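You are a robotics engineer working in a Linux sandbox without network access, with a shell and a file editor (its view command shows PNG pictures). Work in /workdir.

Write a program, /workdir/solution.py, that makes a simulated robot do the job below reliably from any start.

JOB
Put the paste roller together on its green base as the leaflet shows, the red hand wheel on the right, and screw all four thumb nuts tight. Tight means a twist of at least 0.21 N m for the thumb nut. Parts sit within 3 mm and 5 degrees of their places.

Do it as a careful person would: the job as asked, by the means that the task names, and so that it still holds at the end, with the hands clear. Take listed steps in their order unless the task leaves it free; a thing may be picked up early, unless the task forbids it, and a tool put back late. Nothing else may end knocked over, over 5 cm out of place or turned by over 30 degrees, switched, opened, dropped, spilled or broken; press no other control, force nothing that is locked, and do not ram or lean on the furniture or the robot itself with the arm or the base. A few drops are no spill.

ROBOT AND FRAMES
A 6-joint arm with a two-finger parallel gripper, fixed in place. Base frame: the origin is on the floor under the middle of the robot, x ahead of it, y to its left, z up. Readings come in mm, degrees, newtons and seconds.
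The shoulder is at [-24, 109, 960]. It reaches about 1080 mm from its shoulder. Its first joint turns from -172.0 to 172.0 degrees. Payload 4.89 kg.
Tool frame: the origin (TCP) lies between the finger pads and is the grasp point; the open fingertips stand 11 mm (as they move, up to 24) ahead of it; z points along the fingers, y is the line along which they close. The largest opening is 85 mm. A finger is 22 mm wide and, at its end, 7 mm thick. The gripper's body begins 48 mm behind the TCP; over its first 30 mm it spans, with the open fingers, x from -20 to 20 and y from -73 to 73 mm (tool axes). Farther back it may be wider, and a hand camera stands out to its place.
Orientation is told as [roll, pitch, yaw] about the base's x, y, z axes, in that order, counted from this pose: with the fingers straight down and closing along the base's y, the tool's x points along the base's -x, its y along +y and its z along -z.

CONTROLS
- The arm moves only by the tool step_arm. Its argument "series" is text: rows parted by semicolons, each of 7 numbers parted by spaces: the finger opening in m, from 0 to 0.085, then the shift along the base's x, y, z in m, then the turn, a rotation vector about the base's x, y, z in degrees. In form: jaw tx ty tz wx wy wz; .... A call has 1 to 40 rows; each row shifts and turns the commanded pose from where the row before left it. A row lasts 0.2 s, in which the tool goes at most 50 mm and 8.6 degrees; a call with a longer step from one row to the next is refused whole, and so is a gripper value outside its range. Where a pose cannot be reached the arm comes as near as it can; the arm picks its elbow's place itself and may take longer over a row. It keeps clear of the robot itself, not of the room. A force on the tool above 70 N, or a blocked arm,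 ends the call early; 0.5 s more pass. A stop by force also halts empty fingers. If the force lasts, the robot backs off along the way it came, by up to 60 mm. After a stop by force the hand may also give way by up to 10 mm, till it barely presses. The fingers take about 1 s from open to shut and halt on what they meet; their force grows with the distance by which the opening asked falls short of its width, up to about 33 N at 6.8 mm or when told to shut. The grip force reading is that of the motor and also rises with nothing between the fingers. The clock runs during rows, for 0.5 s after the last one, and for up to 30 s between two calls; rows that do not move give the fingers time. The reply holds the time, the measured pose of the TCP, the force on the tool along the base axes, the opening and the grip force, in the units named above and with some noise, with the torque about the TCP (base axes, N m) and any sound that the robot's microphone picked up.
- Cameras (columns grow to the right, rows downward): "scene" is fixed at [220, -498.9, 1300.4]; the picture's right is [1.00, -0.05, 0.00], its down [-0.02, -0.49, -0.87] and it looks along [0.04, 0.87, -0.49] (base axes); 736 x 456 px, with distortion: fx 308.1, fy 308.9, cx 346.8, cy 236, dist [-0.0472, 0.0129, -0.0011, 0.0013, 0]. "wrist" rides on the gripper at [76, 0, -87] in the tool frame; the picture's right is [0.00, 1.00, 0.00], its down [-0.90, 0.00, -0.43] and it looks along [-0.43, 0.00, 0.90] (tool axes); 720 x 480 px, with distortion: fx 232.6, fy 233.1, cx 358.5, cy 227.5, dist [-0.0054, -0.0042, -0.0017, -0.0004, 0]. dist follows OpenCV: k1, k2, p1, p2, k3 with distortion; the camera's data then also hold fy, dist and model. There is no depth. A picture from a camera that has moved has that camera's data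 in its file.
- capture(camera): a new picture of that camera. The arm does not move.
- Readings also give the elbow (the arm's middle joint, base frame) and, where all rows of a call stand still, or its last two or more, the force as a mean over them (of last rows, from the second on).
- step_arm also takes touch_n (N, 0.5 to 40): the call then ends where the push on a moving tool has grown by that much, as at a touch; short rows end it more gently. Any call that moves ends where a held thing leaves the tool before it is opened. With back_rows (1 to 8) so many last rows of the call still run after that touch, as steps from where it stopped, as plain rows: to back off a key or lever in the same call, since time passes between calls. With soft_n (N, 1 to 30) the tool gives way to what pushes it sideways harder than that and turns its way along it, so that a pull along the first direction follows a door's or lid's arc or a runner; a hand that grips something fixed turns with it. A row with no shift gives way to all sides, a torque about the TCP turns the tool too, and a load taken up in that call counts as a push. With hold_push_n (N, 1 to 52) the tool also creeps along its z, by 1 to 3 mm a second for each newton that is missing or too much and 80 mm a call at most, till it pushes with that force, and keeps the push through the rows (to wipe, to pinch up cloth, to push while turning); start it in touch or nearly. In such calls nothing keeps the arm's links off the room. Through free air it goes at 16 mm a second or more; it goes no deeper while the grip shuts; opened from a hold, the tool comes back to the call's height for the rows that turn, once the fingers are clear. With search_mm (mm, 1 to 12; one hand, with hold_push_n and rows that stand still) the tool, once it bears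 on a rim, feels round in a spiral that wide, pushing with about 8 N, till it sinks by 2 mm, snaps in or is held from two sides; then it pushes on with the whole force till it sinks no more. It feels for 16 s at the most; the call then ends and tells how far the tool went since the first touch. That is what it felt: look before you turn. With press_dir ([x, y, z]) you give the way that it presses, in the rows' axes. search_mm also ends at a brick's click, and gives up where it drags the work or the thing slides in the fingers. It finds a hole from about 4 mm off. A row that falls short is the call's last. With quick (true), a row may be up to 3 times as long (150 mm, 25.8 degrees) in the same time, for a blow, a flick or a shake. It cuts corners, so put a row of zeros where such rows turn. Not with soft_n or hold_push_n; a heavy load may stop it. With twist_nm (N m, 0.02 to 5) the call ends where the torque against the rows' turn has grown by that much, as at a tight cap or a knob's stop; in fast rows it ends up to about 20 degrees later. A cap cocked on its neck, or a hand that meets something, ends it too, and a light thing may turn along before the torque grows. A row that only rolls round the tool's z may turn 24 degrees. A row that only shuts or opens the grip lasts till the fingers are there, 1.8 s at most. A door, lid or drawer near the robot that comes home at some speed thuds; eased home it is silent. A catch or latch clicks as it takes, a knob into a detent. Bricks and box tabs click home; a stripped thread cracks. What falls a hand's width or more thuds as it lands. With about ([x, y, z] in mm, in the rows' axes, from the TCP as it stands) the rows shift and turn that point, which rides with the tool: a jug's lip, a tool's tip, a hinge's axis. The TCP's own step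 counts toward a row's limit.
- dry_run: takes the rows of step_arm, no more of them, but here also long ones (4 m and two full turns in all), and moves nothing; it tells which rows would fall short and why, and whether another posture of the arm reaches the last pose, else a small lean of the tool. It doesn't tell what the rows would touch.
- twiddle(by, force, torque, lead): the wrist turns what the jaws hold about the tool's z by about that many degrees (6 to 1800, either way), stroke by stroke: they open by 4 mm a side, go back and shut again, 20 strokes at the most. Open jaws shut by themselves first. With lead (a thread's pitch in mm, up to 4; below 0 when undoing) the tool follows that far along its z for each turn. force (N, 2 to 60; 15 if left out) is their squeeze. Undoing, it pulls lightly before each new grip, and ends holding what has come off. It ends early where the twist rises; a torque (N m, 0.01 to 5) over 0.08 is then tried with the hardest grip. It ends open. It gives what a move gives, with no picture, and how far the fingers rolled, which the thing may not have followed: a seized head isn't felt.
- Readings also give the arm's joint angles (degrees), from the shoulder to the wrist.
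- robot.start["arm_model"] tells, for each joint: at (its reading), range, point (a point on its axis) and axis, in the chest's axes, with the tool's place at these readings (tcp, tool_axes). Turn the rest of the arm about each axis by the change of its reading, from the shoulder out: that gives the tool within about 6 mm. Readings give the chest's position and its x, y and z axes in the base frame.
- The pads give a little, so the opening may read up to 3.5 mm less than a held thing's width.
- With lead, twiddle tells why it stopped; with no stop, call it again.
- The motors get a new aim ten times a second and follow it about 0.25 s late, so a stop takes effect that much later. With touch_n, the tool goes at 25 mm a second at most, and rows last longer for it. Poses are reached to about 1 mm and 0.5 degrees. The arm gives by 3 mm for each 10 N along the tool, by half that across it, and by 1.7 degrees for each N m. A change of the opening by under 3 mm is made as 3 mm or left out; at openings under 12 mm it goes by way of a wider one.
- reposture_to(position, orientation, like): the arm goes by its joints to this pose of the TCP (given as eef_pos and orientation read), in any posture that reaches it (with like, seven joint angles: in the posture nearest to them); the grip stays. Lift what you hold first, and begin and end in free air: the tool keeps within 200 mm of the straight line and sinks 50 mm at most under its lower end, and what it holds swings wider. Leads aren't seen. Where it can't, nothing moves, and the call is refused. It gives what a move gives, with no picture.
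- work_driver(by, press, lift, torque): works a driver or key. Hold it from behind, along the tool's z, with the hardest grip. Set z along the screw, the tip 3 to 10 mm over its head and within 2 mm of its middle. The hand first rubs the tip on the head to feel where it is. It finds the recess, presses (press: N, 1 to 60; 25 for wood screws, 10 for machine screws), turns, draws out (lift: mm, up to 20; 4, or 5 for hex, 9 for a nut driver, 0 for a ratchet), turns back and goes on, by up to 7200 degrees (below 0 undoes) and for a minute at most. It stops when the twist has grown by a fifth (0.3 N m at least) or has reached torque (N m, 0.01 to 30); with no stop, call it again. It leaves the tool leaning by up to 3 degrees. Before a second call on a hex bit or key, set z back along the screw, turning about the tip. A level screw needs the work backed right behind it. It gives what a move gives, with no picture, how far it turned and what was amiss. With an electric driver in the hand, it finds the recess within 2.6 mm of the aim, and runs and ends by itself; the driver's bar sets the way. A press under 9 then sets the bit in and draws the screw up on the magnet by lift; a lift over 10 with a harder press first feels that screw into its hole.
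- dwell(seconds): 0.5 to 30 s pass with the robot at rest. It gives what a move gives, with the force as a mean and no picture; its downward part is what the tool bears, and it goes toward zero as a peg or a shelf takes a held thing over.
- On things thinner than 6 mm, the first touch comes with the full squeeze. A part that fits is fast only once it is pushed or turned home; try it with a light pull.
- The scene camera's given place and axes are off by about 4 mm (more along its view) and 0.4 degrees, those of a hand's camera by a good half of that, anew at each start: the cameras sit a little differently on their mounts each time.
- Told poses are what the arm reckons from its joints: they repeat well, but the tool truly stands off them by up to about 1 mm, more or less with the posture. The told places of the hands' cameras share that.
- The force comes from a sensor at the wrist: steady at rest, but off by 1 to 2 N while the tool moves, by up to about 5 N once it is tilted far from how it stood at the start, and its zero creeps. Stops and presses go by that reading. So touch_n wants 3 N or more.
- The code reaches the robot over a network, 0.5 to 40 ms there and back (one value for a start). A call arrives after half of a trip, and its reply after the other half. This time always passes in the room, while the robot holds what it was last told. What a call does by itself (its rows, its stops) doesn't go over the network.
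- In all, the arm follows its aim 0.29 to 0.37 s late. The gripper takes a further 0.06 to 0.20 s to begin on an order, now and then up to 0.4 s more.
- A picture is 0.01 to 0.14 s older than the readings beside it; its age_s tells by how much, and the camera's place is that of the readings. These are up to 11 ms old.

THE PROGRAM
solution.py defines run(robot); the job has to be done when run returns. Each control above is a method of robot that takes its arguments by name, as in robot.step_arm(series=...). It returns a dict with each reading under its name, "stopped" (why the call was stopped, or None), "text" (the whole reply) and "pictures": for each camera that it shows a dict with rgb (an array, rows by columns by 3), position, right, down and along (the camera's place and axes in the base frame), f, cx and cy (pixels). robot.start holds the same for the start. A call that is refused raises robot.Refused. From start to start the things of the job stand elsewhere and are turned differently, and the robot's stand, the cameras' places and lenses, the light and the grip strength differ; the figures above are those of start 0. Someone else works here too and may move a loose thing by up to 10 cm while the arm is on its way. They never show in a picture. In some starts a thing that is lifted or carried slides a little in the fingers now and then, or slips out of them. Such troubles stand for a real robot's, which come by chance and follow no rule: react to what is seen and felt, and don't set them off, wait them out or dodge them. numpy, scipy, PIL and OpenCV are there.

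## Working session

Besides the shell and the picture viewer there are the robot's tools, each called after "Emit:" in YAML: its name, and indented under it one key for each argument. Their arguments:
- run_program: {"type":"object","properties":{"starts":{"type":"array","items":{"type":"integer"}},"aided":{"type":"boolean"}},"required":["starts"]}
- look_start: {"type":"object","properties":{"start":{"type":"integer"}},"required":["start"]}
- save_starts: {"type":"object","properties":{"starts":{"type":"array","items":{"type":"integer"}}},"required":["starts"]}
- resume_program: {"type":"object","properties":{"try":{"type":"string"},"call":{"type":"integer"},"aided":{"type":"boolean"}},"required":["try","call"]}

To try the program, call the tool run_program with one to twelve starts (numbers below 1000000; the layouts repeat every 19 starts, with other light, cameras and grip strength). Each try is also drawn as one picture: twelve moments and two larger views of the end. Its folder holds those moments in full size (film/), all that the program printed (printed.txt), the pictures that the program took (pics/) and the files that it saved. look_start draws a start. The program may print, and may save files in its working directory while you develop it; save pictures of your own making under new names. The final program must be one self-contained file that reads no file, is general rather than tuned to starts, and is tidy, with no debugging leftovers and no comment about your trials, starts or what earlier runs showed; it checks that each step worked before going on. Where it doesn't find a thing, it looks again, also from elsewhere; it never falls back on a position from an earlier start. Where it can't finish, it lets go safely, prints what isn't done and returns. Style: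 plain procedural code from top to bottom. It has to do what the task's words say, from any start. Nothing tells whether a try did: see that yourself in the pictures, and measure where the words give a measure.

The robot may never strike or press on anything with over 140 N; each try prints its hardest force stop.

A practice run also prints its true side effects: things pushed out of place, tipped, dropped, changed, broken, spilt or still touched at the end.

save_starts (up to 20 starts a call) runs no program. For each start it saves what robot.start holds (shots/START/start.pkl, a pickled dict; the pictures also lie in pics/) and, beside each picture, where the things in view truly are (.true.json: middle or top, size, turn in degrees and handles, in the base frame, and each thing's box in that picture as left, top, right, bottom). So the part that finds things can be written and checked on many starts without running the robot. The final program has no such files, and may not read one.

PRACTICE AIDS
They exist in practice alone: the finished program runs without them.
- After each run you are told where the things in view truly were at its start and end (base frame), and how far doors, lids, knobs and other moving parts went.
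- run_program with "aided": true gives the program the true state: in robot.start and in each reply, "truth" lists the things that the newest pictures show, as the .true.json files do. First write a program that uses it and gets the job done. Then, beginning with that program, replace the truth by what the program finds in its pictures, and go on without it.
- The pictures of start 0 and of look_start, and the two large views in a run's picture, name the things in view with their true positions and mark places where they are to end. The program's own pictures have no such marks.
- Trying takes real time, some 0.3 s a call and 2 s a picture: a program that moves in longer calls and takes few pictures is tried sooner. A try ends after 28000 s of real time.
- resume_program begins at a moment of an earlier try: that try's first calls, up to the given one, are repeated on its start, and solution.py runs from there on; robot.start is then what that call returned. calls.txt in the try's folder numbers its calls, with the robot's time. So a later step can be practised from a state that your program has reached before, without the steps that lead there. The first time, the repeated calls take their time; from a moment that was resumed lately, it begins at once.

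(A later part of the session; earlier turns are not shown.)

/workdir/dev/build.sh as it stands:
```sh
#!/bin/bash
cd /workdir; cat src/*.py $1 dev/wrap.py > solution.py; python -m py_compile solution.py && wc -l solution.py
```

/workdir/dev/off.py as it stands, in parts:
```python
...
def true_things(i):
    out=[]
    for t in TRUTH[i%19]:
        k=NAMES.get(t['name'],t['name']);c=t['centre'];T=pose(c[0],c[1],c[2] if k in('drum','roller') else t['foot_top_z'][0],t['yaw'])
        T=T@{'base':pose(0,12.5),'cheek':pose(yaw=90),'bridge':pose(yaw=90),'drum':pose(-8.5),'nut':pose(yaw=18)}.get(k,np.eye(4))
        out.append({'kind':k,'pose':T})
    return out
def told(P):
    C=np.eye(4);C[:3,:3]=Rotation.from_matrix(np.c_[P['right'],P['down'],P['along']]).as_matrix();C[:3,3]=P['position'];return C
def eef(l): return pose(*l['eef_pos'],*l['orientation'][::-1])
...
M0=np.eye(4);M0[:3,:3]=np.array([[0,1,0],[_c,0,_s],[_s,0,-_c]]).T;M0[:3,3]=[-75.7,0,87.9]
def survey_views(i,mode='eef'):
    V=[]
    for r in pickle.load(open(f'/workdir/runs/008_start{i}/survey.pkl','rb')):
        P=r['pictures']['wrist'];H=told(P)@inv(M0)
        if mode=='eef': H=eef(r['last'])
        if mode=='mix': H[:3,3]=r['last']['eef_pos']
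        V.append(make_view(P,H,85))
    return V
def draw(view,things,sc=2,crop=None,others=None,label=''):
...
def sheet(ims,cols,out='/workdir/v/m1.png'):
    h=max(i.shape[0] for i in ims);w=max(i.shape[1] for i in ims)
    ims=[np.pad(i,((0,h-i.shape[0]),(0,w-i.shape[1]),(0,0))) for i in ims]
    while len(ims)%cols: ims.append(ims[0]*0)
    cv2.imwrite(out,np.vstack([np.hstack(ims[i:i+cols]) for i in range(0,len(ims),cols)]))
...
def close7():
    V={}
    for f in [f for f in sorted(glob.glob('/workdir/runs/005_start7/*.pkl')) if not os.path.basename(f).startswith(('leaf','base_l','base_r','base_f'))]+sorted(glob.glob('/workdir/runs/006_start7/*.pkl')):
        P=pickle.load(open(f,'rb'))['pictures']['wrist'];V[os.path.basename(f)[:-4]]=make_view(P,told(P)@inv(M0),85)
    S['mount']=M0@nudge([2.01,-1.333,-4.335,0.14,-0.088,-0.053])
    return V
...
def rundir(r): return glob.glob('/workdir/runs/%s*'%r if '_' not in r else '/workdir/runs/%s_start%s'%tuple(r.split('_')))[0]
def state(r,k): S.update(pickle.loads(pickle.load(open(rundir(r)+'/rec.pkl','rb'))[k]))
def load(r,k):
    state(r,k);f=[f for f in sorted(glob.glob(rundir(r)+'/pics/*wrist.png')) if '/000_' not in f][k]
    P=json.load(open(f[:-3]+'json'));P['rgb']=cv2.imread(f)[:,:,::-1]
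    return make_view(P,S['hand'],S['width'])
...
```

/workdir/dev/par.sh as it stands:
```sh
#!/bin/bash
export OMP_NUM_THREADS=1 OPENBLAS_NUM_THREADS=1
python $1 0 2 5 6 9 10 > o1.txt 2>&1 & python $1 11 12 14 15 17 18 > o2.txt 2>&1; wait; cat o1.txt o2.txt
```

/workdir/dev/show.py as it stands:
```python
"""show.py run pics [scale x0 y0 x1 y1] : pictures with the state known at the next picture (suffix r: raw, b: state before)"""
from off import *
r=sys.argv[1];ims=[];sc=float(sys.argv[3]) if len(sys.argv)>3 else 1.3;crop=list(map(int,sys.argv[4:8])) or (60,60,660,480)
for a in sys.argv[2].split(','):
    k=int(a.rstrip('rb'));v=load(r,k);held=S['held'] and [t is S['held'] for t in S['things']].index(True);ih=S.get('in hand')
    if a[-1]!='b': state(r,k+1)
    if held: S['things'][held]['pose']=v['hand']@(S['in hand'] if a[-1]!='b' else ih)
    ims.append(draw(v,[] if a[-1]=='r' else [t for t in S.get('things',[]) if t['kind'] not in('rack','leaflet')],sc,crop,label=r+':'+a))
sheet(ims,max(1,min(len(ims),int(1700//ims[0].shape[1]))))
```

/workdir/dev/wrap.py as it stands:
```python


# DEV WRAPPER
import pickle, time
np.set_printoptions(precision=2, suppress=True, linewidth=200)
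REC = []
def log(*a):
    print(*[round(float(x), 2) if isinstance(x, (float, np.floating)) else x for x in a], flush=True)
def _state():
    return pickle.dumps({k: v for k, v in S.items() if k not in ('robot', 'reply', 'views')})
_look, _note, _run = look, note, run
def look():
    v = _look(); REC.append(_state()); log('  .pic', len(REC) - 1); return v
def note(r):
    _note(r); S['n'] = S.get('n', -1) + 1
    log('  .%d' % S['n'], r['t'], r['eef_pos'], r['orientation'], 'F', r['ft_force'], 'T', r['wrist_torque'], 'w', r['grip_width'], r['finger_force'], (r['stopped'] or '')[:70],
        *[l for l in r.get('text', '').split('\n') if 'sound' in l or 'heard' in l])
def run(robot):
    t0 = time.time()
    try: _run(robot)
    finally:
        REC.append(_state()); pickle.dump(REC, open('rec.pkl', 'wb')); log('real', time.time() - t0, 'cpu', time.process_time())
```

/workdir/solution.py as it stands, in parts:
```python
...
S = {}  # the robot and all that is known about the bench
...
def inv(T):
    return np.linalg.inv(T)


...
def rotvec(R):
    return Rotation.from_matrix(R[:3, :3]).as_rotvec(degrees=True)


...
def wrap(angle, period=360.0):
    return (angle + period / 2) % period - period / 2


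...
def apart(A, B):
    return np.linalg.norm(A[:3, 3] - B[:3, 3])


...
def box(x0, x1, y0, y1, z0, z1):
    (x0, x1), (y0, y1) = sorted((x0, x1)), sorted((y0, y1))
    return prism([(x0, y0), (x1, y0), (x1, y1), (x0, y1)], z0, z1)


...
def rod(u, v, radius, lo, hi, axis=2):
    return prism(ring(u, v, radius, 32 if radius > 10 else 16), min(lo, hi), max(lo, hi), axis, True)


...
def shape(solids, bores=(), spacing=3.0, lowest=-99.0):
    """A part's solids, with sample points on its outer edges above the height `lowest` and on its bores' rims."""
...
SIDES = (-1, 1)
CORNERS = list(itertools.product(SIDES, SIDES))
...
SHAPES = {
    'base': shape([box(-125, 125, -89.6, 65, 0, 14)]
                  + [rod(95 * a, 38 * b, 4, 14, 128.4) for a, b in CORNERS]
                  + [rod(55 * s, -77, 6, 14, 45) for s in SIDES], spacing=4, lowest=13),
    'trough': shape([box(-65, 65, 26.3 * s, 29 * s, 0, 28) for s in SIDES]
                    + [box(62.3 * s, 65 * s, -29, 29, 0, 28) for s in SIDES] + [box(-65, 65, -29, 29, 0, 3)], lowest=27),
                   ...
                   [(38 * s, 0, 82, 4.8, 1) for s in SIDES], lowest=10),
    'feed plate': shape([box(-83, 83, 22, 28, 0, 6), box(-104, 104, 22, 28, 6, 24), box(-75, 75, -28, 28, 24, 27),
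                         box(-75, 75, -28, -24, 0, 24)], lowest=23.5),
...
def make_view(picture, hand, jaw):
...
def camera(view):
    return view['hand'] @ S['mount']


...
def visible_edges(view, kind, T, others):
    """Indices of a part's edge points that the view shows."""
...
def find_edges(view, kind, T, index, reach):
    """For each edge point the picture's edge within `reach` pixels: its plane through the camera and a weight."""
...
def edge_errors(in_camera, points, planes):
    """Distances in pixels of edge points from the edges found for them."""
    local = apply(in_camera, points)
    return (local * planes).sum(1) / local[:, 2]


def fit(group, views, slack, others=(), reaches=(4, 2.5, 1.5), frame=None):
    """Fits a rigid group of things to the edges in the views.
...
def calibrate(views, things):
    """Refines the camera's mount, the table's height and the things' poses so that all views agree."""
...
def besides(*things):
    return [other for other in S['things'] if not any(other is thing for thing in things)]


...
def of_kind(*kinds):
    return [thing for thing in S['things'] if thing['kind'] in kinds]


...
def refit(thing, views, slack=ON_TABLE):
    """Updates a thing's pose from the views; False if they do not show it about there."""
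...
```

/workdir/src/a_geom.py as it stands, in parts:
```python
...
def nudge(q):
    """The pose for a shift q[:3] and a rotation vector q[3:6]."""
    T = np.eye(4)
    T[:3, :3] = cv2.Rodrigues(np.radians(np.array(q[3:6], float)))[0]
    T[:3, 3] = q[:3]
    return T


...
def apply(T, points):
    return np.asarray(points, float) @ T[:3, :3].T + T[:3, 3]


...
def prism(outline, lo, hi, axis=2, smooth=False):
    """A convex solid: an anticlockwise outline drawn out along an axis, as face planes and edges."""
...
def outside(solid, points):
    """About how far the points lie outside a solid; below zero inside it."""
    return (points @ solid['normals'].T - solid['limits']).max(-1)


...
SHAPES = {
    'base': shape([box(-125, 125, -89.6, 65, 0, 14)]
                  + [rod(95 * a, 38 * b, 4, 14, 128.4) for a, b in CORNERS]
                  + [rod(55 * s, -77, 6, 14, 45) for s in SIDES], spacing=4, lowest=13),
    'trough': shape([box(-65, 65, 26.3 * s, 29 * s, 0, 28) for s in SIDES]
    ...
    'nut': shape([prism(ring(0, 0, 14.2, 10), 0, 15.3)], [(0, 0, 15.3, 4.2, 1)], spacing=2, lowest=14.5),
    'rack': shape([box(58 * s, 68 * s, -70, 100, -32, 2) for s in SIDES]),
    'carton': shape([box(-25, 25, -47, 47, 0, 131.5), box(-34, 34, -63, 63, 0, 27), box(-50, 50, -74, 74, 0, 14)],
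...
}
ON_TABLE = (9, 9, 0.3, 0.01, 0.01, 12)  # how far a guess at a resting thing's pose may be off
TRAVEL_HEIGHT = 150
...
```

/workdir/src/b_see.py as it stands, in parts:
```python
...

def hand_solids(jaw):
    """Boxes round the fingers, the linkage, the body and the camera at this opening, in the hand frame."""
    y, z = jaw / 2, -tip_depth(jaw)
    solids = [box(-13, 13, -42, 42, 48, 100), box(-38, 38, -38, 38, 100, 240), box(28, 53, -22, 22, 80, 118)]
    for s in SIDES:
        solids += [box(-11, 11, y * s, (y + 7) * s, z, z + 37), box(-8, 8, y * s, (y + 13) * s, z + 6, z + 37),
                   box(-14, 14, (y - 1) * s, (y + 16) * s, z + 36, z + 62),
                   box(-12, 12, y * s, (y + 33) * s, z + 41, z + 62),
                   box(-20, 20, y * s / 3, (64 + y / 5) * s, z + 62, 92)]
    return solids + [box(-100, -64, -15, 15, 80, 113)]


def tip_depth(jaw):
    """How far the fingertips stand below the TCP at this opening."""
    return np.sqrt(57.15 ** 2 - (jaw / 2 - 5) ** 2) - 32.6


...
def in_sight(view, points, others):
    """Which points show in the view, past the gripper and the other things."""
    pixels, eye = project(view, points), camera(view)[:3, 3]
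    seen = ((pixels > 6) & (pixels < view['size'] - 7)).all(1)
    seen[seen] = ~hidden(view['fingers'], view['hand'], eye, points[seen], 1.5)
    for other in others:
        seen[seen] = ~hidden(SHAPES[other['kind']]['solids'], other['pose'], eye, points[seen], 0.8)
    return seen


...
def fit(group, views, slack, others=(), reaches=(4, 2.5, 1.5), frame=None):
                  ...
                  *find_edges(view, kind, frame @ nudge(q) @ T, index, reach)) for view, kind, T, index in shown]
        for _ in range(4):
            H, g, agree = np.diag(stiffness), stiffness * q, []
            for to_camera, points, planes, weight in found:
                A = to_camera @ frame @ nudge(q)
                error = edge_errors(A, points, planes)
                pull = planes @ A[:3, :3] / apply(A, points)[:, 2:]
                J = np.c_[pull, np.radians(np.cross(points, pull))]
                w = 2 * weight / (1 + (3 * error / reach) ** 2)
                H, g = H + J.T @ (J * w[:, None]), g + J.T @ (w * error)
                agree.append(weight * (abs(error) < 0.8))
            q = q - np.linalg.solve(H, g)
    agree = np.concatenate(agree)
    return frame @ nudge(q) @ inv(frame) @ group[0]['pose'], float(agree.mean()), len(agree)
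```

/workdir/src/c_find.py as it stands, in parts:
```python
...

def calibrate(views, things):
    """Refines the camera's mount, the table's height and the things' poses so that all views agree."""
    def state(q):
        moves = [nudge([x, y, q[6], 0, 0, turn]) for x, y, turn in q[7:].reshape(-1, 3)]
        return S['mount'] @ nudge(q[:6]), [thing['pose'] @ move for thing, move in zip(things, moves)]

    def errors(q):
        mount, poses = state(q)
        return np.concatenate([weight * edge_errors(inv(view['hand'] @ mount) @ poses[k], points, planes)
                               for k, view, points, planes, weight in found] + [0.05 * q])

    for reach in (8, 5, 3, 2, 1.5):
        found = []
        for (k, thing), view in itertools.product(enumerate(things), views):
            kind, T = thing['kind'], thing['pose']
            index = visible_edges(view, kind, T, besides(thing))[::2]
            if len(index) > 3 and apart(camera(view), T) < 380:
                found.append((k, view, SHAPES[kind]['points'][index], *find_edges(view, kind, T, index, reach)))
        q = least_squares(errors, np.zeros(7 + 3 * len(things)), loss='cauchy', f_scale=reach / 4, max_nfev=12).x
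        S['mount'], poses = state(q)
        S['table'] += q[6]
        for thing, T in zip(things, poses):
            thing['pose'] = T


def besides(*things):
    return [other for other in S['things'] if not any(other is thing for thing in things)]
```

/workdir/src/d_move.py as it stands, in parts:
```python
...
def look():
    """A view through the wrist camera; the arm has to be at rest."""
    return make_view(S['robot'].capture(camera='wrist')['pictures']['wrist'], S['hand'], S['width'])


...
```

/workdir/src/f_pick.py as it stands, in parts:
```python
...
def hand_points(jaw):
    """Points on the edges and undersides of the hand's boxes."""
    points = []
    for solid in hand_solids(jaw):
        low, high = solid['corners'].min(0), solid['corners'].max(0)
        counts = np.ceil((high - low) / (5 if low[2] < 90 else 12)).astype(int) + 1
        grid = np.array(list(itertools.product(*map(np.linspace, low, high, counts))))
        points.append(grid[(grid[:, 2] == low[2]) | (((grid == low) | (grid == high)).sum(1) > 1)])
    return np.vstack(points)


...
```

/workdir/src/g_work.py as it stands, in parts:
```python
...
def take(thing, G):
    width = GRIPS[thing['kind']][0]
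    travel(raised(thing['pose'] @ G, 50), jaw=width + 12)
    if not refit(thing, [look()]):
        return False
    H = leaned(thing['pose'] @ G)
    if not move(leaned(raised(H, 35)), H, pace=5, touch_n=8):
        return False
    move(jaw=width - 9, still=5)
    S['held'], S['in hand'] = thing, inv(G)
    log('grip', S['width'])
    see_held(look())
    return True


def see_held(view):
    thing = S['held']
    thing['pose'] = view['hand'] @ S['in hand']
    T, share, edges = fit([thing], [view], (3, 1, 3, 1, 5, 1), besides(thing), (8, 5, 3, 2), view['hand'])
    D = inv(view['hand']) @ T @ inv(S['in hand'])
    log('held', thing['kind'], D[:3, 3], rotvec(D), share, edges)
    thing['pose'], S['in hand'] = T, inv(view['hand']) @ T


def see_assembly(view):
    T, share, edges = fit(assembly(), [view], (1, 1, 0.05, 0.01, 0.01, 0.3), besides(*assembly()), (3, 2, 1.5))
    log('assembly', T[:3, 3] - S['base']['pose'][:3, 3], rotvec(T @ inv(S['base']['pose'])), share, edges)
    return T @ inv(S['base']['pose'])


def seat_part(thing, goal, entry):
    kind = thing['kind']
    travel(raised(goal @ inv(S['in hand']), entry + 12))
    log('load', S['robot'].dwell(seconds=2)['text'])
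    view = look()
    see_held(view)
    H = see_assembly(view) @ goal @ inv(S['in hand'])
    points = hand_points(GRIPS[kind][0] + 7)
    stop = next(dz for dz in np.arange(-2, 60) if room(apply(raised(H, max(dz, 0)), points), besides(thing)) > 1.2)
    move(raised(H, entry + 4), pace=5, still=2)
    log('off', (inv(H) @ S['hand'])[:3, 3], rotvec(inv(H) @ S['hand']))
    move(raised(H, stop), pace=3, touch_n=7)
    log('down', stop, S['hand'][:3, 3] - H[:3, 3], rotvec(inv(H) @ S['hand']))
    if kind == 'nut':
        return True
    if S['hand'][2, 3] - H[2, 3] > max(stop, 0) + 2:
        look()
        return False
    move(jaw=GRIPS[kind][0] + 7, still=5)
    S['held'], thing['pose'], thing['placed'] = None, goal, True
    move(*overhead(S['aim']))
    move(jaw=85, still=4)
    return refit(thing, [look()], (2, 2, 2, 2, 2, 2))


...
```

View /workdir/v/m1.png

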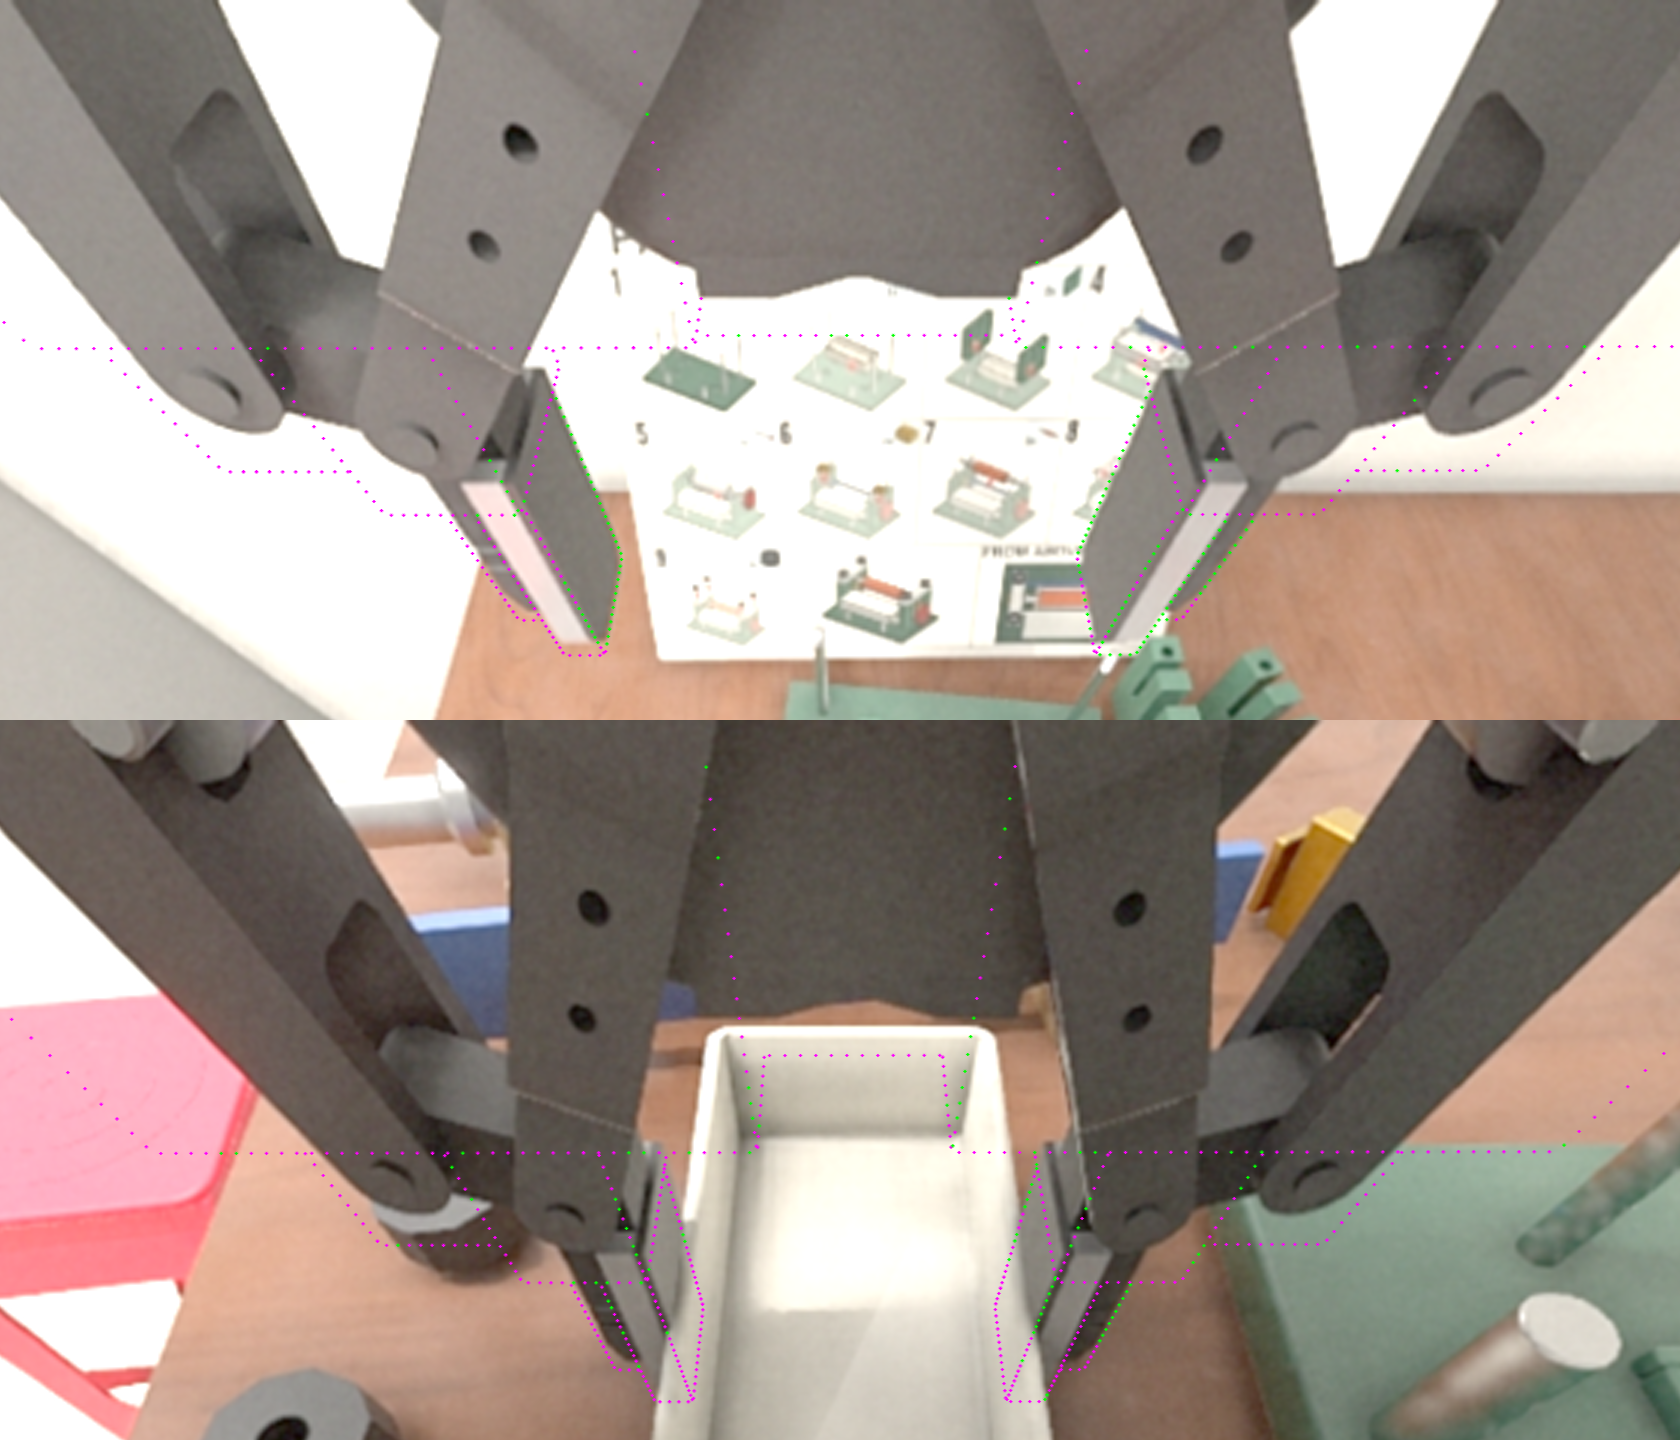

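```bash
cd /workdir/dev
cat > t11.py <<'E'
from off import *
V=[]
for f in [f for f in sorted(glob.glob('/workdir/runs/005_start7/*.pkl')) if not os.path.basename(f).startswith(('leaf','base_l','base_r','base_f'))]+sorted(glob.glob('/workdir/runs/006_start7/base*.pkl')):
    r=pickle.load(open(f,'rb'));V.append(make_view(r['pictures']['wrist'],eef(r['last']),85))
V+=[load('010',k) for k in range(12)];state('010',11)
G=of_kind('cheek','bridge','feed plate','scraper','block','nut')
for _ in range(2):
    calibrate(V,G);D=inv(M0)@S['mount'];print('mount',D[:3,3],rotvec(D),S['table'])
def opt(kind,g,p,poses,steps,refit=None):
    def score():
        tot=n=0
        for v,T in poses():
            idx=visible_edges(v,kind,T,[])
            if len(idx)<3: continue
            pl,w=find_edges(v,kind,T,idx,2.5);e=edge_errors(inv(camera(v))@T,SHAPES[kind]['points'][idx],pl);tot+=(w*np.exp(-(e/0.7)**2)).sum();n+=len(e)
        return tot/n
    for st in steps:
        for k in p:
            ds=np.arange(-2,3)*st;sc=[]
            for d in ds: SHAPES[kind]=g({**p,k:p[k]+d});sc.append(score())
            p[k]=round(float(p[k]+ds[np.argmax(sc)]),2)
        SHAPES[kind]=g(p)
        if refit: refit()
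    print(p,max(sc));return p
W=[dict(v,fingers=[]) for v in V]
opt('pads',lambda p:shape([box(p['x0'],p['x1'],p['y']*s+p['c'],p['y1']*s+p['c'],p['z'],p['z1']) for s in SIDES],spacing=1.5),dict(z=-10,y=42.6,c=0,x1=11,y1=49.6,z1=27,x0=-11),lambda:[(v,v['hand']) for v in W[::2]],(.5,.25,.12,.12))
a=W[-5];a['rgb']=255*(a['rgb']/255)**0.55;ims=[draw(a,[{'kind':'pads','pose':a['hand']}],4,(200,110,520,230))]
B=S['base'];vs=[v for v in V if apart(camera(v),B['pose'])<300]
def rf(): B['pose'][2,3]=np.mean([t['pose'][2,3] for t in of_kind('cheek','bridge','feed plate')]);B['pose']=fit([B],vs,(3,3,.001,.001,.001,3),besides(B))[0]
rf();print(B['pose'][:3,3],[t['pose'][2,3].round(1) for t in G])
opt('base',lambda p:shape([box(-p['w'],p['w'],p['y0'],p['y1'],0,p['h'])]+[rod(p['sx']*a,p['sy']*b,p['sr'],p['h'],p['st']) for a,b in CORNERS]+[rod(p['px']*s,p['py'],p['pr'],p['h'],p['pt']) for s in SIDES],spacing=4,lowest=11),
 dict(h=14,y0=-90,y1=65,w=125,sx=95,sy=38,sr=4,st=128.4,px=55,py=-77,pr=6,pt=45),lambda:[(v,B['pose']) for v in vs],(.4,.2,.1),rf)
ims.append(draw(V[-11],[B],4,(200,250,600,480)))
sheet(ims,1)
E
python t11.py
```

```text
Traceback (most recent call last):
  File "/workdir/dev/t11.py", line 4, in <module>
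    r=pickle.load(open(f,'rb'));V.append(make_view(r['pictures']['wrist'],eef(r['last']),85))
                                                                              ~^^^^^^^^
KeyError: 'last'
```

View /workdir/v/m1.png

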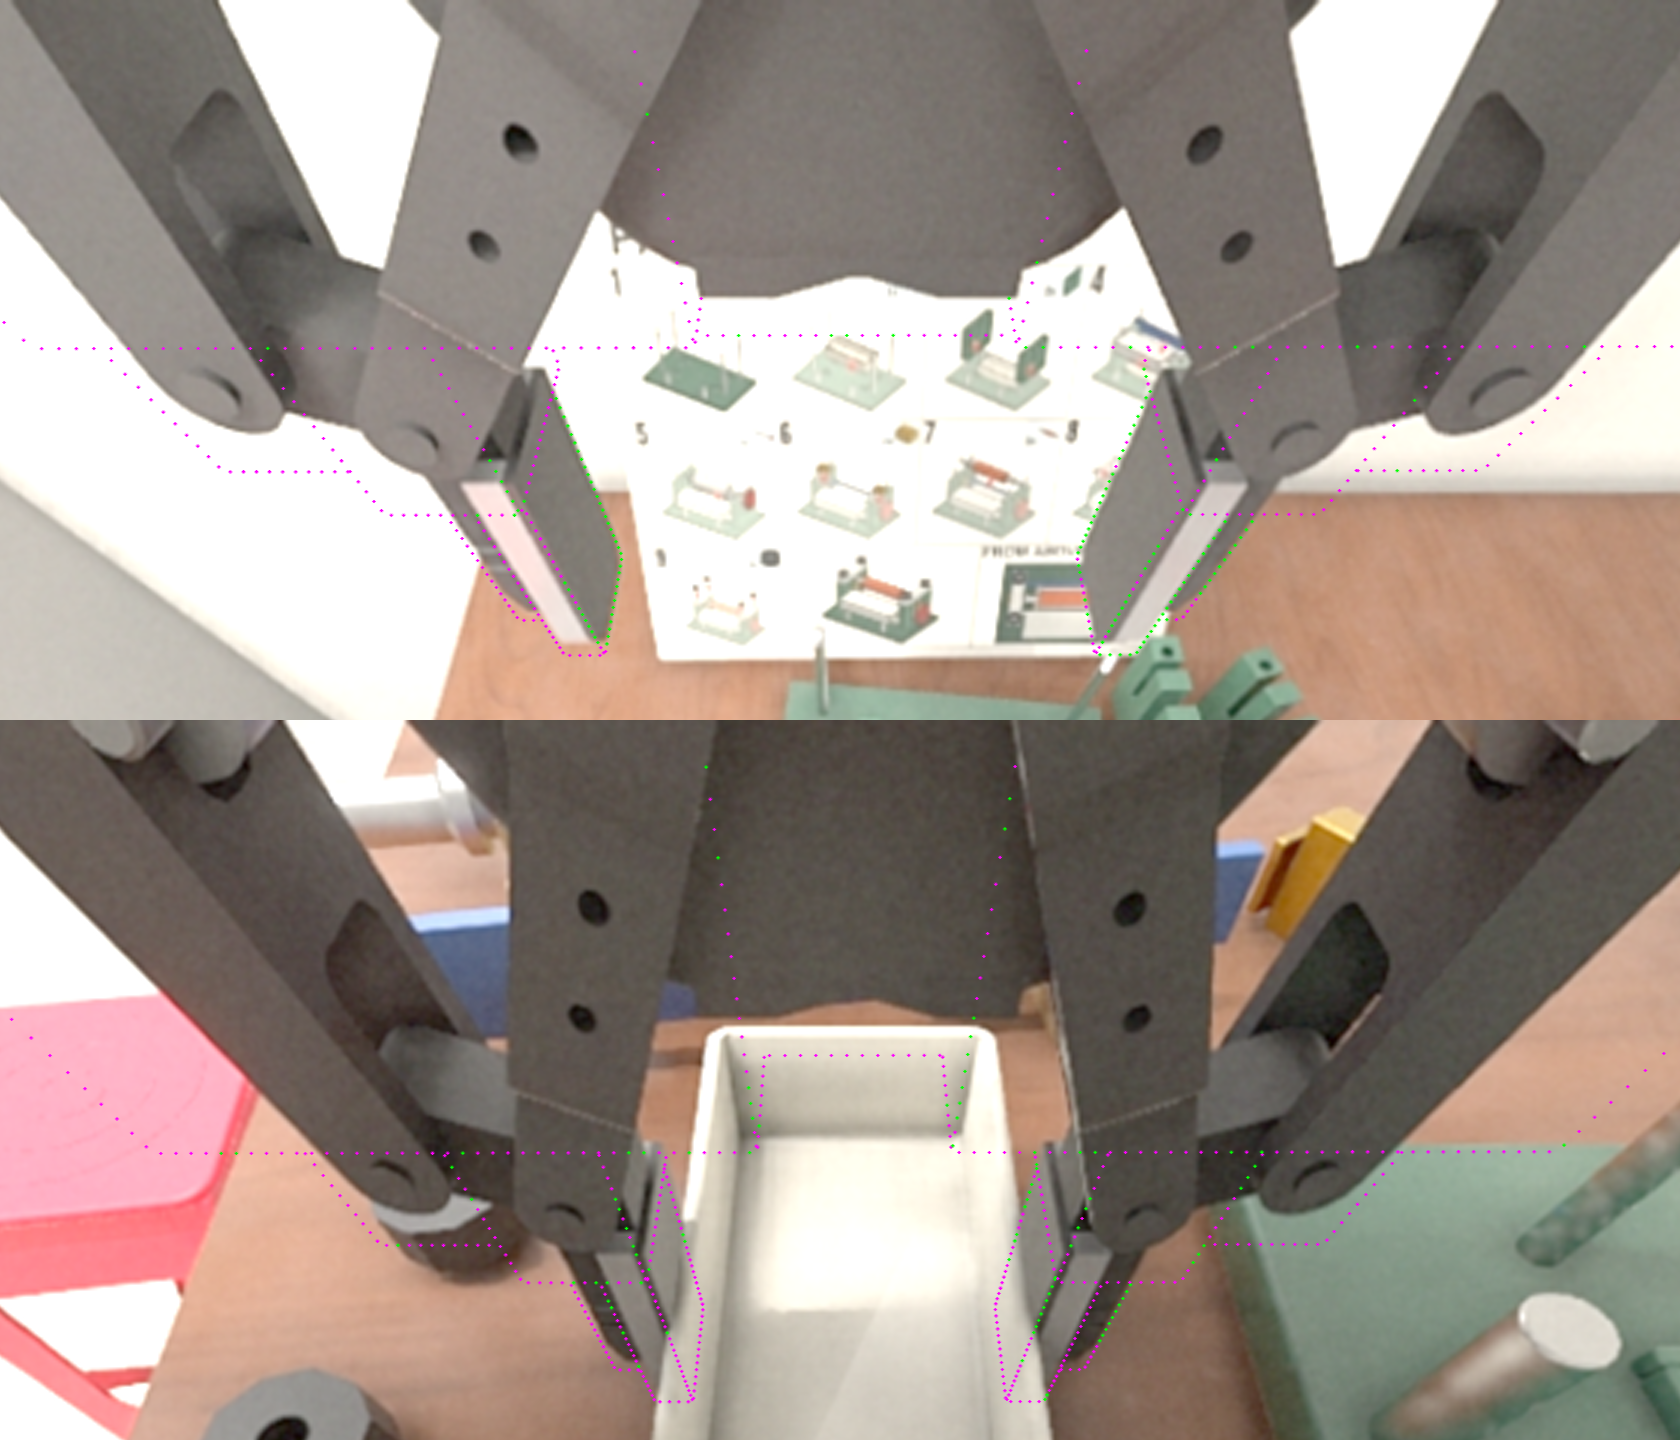

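```bash
cd /workdir/dev; python - <<'E'
s=open('t11.py').read()
s=s.replace("V=[]\n",'''V=[];pairs=[]
for k,f in enumerate([f for f in sorted(glob.glob(rundir('010')+'/pics/*wrist.json')) if '/000_' not in f]):
    state('010',k);pairs.append((told(json.load(open(f)))@inv(M0),S['hand']))
def res(q):
    D=[inv(H)@nudge(q[:6])@C@nudge(q[6:]) for C,H in pairs];return np.r_[np.ravel([np.r_[d[:3,3],3*rotvec(d)] for d in D]),0.01*q]
Q=least_squares(res,np.zeros(12));print(Q.x,Q.fun[:-12].reshape(-1,6).std(0));Q=Q.x
''',1).replace("eef(r['last'])","nudge(Q[:6])@told(r['pictures']['wrist'])@inv(M0)@nudge(Q[6:])")
open('t11.py','w').write(s)
E
python t11.py
```

```text
[ 0.53 -1.33 -0.24 -0.02  0.01  0.01  0.06 -0.01  0.27 -0.05  0.01 -0.03] [0.13 0.19 0.18 0.18 0.14 0.07]
mount [ 1.73 -1.54 -4.57] [ 0.05 -0.05 -0.02] 739.9568974915435
mount [ 1.73 -1.54 -4.57] [ 0.05 -0.05 -0.02] 739.9591661024896
{'z': -10.12, 'y': 42.6, 'c': 0.25, 'x1': 10.76, 'y1': 49.23, 'z1': 27.37, 'x0': -11.0} 0.7054957841884936
[843.4   26.81 740.16] [np.float64(739.8), np.float64(740.1), np.float64(750.6), np.float64(739.9), np.float64(740.3), np.float64(740.8), np.float64(740.0), np.float64(740.6), np.float64(739.9), np.float64(740.0), np.float64(740.2), np.float64(739.8)]
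{'h': 15.0, 'y0': -89.3, 'y1': 64.6, 'w': 124.7, 'sx': 95.0, 'sy': 38.1, 'sr': 3.9, 'st': 128.0, 'px': 55.0, 'py': -76.6, 'pr': 5.7, 'pt': 44.8} 0.6835381568110215
```

```bash
cd /workdir; python - <<'E'
s=open('src/a_geom.py').read()
s=s.replace("box(-125, 125, -89.6, 65, 0, 14)","box(-124.8, 124.8, -89.4, 64.7, 0, 14.8)").replace("4, 14, 128.4","3.9, 14.8, 128").replace("-77, 6, 14, 45","-76.6, 5.8, 14.8, 45")
s=s.replace("    'rack': shape","    'open pads': shape([box(-11, 10.8, 42.6 * s, 49.2 * s, -10.1, 27.4) for s in SIDES], spacing=1.5),\n    'rack': shape")
open('src/a_geom.py','w').write(s)
s=open('src/b_see.py').read()
i=s.index("def hand_solids");j=s.index("def tip_depth")
s=s[:i]+'''def hand_solids(jaw):
    """Solids round the body, the fingers, their linkage and, last, the camera at this opening, in the hand frame."""
    y, z = jaw / 2, -tip_depth(jaw)
    solids = [box(-13, 13, -23, 23, 50, 70), box(-30, 30, -36, 36, 62, 100), box(-38, 38, -38, 38, 100, 240),
              box(28, 53, -22, 22, 80, 118)]
    inner = [(y + 1, z + 39), (y + 14, z + 39), (y + 14, z + 49), (20, 81), (7, 73)]
    outer = [(y + 14, z + 41), (y + 29, z + 45), (y + 33, z + 51), (61 + y / 5, 72 + y / 2), (48, 72 + y / 2)]
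    for s in SIDES:
        solids += [box(-11, 11, y * s, (y + 7) * s, z, z + 40), box(-8, 8, y * s, (y + 13) * s, z + 6, z + 40),
                   prism(np.multiply(inner, [s, 1])[::s], -19.5, 19.5, 0), prism(np.multiply(outer, [s, 1])[::s], -14, 14, 0)]
    return solids + [box(-100, -64, -15, 15, 80, 113)]


'''+s[j:]
s=s.replace("points[seen], 1.5)","points[seen], 1.0)")
open('src/b_see.py','w').write(s)
s=open('src/f_pick.py').read()
s=s.replace('''Points on the edges and undersides of the hand's boxes.''','Points on the surface of the hand.').replace("points.append(grid[(grid[:, 2] == low[2]) | (((grid == low) | (grid == high)).sum(1) > 1)])","points += [solid['corners'], grid[abs(outside(solid, grid) + 0.5) < 2]]")
open('src/f_pick.py','w').write(s)
s=open('src/c_find.py').read()
i=s.index("def calibrate");j=s.index("def besides")
s=s[:i]+'''def calibrate(views, things):
    """Refines the camera's mount, the table's height and the things' poses till views with open fingers all agree."""
    def state(q):
        moves = [nudge([x, y, q[6], 0, 0, turn]) for x, y, turn in q[7:].reshape(-1, 3)]
        return S['mount'] @ nudge(q[:6]), [thing['pose'] @ move for thing, move in zip(things, moves)]

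    def errors(q):
        mount, poses = state(q)
        return np.concatenate([weight * edge_errors(inv(hand @ mount) @ (poses + [hand])[k], points, planes)
                               for k, hand, points, planes, weight in found] + [0.05 * q])

    for reach in (9, 5, 3, 2, 1.5):
        found = []
        for view in views:
            shown = [(view, thing['kind'], thing['pose'], besides(thing)) for thing in things]
            for k, (seen, kind, T, others) in enumerate(shown + [({**view, 'fingers': []}, 'open pads', view['hand'], [])]):
                index = visible_edges(seen, kind, T, others)[::2]
                if len(index) > 3 and apart(camera(view), T) < 380 and (reach < 5 or k < len(things)):
                    found.append((k, view['hand'], SHAPES[kind]['points'][index], *find_edges(view, kind, T, index, reach)))
        q = least_squares(errors, np.zeros(7 + 3 * len(things)), loss='cauchy', f_scale=reach / 4, max_nfev=12).x
        S['mount'], poses = state(q)
        S['table'] += q[6]
        for thing, T in zip(things, poses):
            thing['pose'] = T


'''+s[j:]
open('src/c_find.py','w').write(s)
E
cd dev; cat > t12.py <<'E'
from off import *
for i in map(int,sys.argv[1:]):
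    V=survey_views(i);S['things']=true_things(i);S['mount']=M0.copy();S['table']=740.;o=''
    for use,vs in ((of_kind('base'),V[3:7]),(of_kind('base','cheek','bridge','feed plate'),V)):
        for t in use: t['pose'][2,3]=S['table']
        calibrate(vs,use);D=inv(M0)@S['mount'];o+=' | %s %s %.2f'%(D[:3,3],rotvec(D),S['table'])
    print(i,o)
if i==10:
    V=[load('010',k) for k in range(15)];state('010',11);calibrate(V[:11],of_kind('base','cheek','bridge','feed plate'));D=inv(M0)@S['mount'];print(7,D[:3,3],rotvec(D),S['table'])
    for k in (1,2,3,4,11,12,13,14):
        T,s,n=fit([S['base']],[V[k]],(3,3,3,.01,.01,1),besides(S['base']));print(k,T[:3,3]-S['base']['pose'][:3,3],round(s,2),n)
    ims=[]
    for k in (0,12):
        v=V[k];SHAPES['hand']=shape(hand_solids(85.2 if k==0 else 58)[:-1],spacing=1.);f=v['fingers'];v['fingers']=[];v['rgb']=255*(v['rgb']/255)**0.55
        ims.append(draw(v,[{'kind':'hand','pose':v['hand']}],1.5,(80,0,640,240)))
    sheet(ims,2)
E
./par.sh t12.py
```

```text
0  | [ 0.58 -1.94 -3.99] [0.13 0.03 0.02] 741.32 | [ 0.62 -1.87 -3.99] [0.15 0.01 0.03] 740.95
2  | [ 1.11  2.96 -0.86] [ 0.2   0.15 -0.01] 740.22 | [ 1.33  2.96 -0.88] [0.19 0.07 0.07] 740.32
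5  | [-1.17 -1.48 -2.15] [ 0.09  0.14 -0.05] 740.12 | [-1.06 -1.5  -2.15] [ 0.08  0.1  -0.01] 740.08
6  | [-2.97 -1.47  1.08] [ 0.01 -0.12  0.06] 739.09 | [-3.2  -1.42  1.08] [ 0.01 -0.05 -0.02] 739.12
9  | [-0.61  1.27  0.69] [ 0.    0.12 -0.18] 740.99 | [-0.51  1.29  0.66] [ 0.    0.09 -0.14] 740.91
10  | [ 0.9  -0.88 -5.17] [ 0.04  0.51 -0.18] 740.33 | [ 1.03 -0.89 -5.19] [ 0.02  0.46 -0.16] 740.17
7 [ 1.44 -1.34 -4.63] [ 0.12  0.   -0.01] 739.7555002580494
1 [-0.05  0.01 -0.23] 0.85 492
2 [ 0.14 -0.11 -0.12] 0.91 529
3 [-0.23  0.01  0.76] 0.88 535
4 [ 0.09 -0.04 -0.17] 0.88 498
11 [-0.26 -0.05  1.13] 0.94 194
12 [-1.5  -0.43  1.57] 0.85 108
13 [0.01 0.11 1.42] 0.81 223
14 [-0.26  0.36  1.23] 0.78 163
11  | [ 0.87 -1.29 -1.82] [-0.11  0.01 -0.02] 741.24 | [ 0.9  -1.29 -1.81] [-0.13  0.    0.  ] 740.94
12  | [-0.32  1.45  1.99] [ 0.13  0.08 -0.06] 740.75 | [-0.11  1.45  2.  ] [0.12 0.01 0.03] 740.55
14  | [ 0.34 -0.18  1.59] [-0.1   0.1  -0.13] 740.16 | [ 0.18 -0.17  1.6 ] [-0.09  0.15 -0.19] 739.86
15  | [0.07 1.01 1.96] [-0.11  0.07 -0.13] 740.57 | [0.07 1.03 1.94] [-0.1   0.07 -0.14] 740.40
17  | [ 0.25 -1.13 -3.26] [0.03 0.32 0.17] 738.59 | [ 0.25 -1.11 -3.26] [0.03 0.32 0.17] 738.50
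18  | [ 0.03  1.22 -2.44] [ 0.08  0.06 -0.2 ] 740.13 | [ 0.23  1.22 -2.48] [ 0.07 -0.02 -0.15] 740.10
```

```bash
cd /workdir/dev; cat > t13.py <<'E'
exec(open('t11.py').read().split("G=of_kind")[0].replace('range(12)','range(15)'))
G=of_kind('base','cheek','bridge','feed plate','scraper','block','nut')
calibrate(V[:-4],G)
for t in G: t['pose']=fit([t],[v for v in V if apart(camera(v),t['pose'])<400],ON_TABLE,besides(t))[0];t['pose'][2,3]=S['table']+10*(t['kind']=='scraper')
found=[]
for j,v in enumerate(V):
    for k,t in enumerate(G):
        idx=visible_edges(v,t['kind'],t['pose'],besides(t))[::2]
        if len(idx)>3 and apart(camera(v),t['pose'])<(600 if k==0 else 300):
            pl,w=find_edges(v,t['kind'],t['pose'],idx,2.5);found.append((k,j,SHAPES[t['kind']]['points'][idx],pl,w))
def run(mask):
    mask=np.array(mask)
    def errors(q):
        e=q[:6]*mask;M=S['mount']@nudge(q[6:12]);P=[t['pose']@nudge([x,y,q[12],0,0,a]) for t,(x,y,a) in zip(G,q[13:].reshape(-1,3))];out=[]
        for k,j,pts,pl,w in found:
            H=V[j]['hand'].copy();H[2,3]+=e[4]*(H[2,3]-900)/100
            L=apply(inv(H@M)@P[k],pts);x=L[:,:2]/L[:,2:];x=x*(1+e[0]/100+e[3]/100*(x*x).sum(1,keepdims=True))*[1,1+e[5]/100]+e[1:3]/233
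            out.append(w*((x*pl[:,:2]).sum(1)+pl[:,2]))
        return np.concatenate(out+[0.02*q])
    r=least_squares(errors,np.zeros(13+3*len(G)),loss='cauchy',f_scale=0.4,max_nfev=15);D=inv(M0)@S['mount']@nudge(r.x[6:12])
    print('f%% cx cy k1%% zscale aspect',r.x[:6]*mask,D[:3,3],rotvec(D),round(S['table']+r.x[12],2),round(r.cost,1),len(r.fun))
for m in ([0]*6,[1,0,0,0,0,0],[0,0,0,0,1,0],[1,1,1,1,0,1],[1]*6): run(m)
E
python t13.py
```

```text
[ 0.53 -1.33 -0.24 -0.02  0.01  0.01  0.06 -0.01  0.27 -0.05  0.01 -0.03] [0.13 0.19 0.18 0.18 0.14 0.07]
f%% cx cy k1%% zscale aspect [0. 0. 0. 0. 0. 0.] [ 1.7  -1.59 -4.45] [ 0.04 -0.06 -0.01] 740.19 784.1 12902
f%% cx cy k1%% zscale aspect [ 0.11 -0.   -0.   -0.   -0.   -0.  ] [ 1.69 -1.61 -4.61] [ 0.04 -0.06 -0.  ] 740.17 782.2 12902
f%% cx cy k1%% zscale aspect [0.   0.   0.   0.   0.23 0.  ] [ 1.7  -1.53 -4.45] [ 0.06 -0.06 -0.01] 740.02 777.4 12902
f%% cx cy k1%% zscale aspect [-0.03 -0.63 -0.49  0.07  0.   -0.01] [ 1.4  -1.68 -4.4 ] [ 0.13 -0.1  -0.  ] 740.18 751.0 12902
f%% cx cy k1%% zscale aspect [ 0.29 -0.66  0.23  0.06  0.44 -0.1 ] [ 1.39 -1.42 -4.9 ] [ 0.04 -0.1  -0.  ] 739.81 739.8 12902
```

```bash
cd /workdir; python - <<'E'
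s=open('src/b_see.py').read()
s=s.replace("w = 2 * weight / (1 + (3 * error / reach) ** 2)","w = 10 / np.sqrt(len(error)) * weight / (1 + (3 * error / reach) ** 2)")
open('src/b_see.py','w').write(s)
s=open('src/a_geom.py').read()
s=s.replace("ON_TABLE = (9, 9, 0.3, 0.01, 0.01, 12)","ON_TABLE = (9, 9, 0.6, 0.01, 0.01, 15)")
open('src/a_geom.py','w').write(s)
s=open('src/g_work.py').read()
s=s.replace("    see_held(look())\n","    view = look()\n    see_held(view, True)\n    see_held(view)\n")
i=s.index("def see_held");j=s.index("def see_assembly")
s=s[:i]+'''def see_held(view, first=False):
    thing = S['held']
    thing['pose'] = view['hand'] @ S['in hand']
    T, share, edges = fit([thing], [view], (1, 0.3, 0.5, 0.2, 0.2, 0.3) if first else (3, 0.05, 3, 0.05, 4, 0.05), besides(thing), (4, 2.5, 1.5), view['hand'])
    D = inv(view['hand']) @ T @ inv(S['in hand'])
    log('held', thing['kind'], D[:3, 3], rotvec(D), share, edges)
    if first:
        thing['pose'], S['in hand'] = T, inv(view['hand']) @ T


'''+s[j:]
s=s.replace("(1, 1, 0.05, 0.01, 0.01, 0.3)","(1, 1, 1, 0.01, 0.01, 0.2)")
s=s.replace("    log('load', S['robot'].dwell(seconds=2)['text'])\n","")
open('src/g_work.py','w').write(s)
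E
dev/build.sh
```

```text
770 solution.py
```

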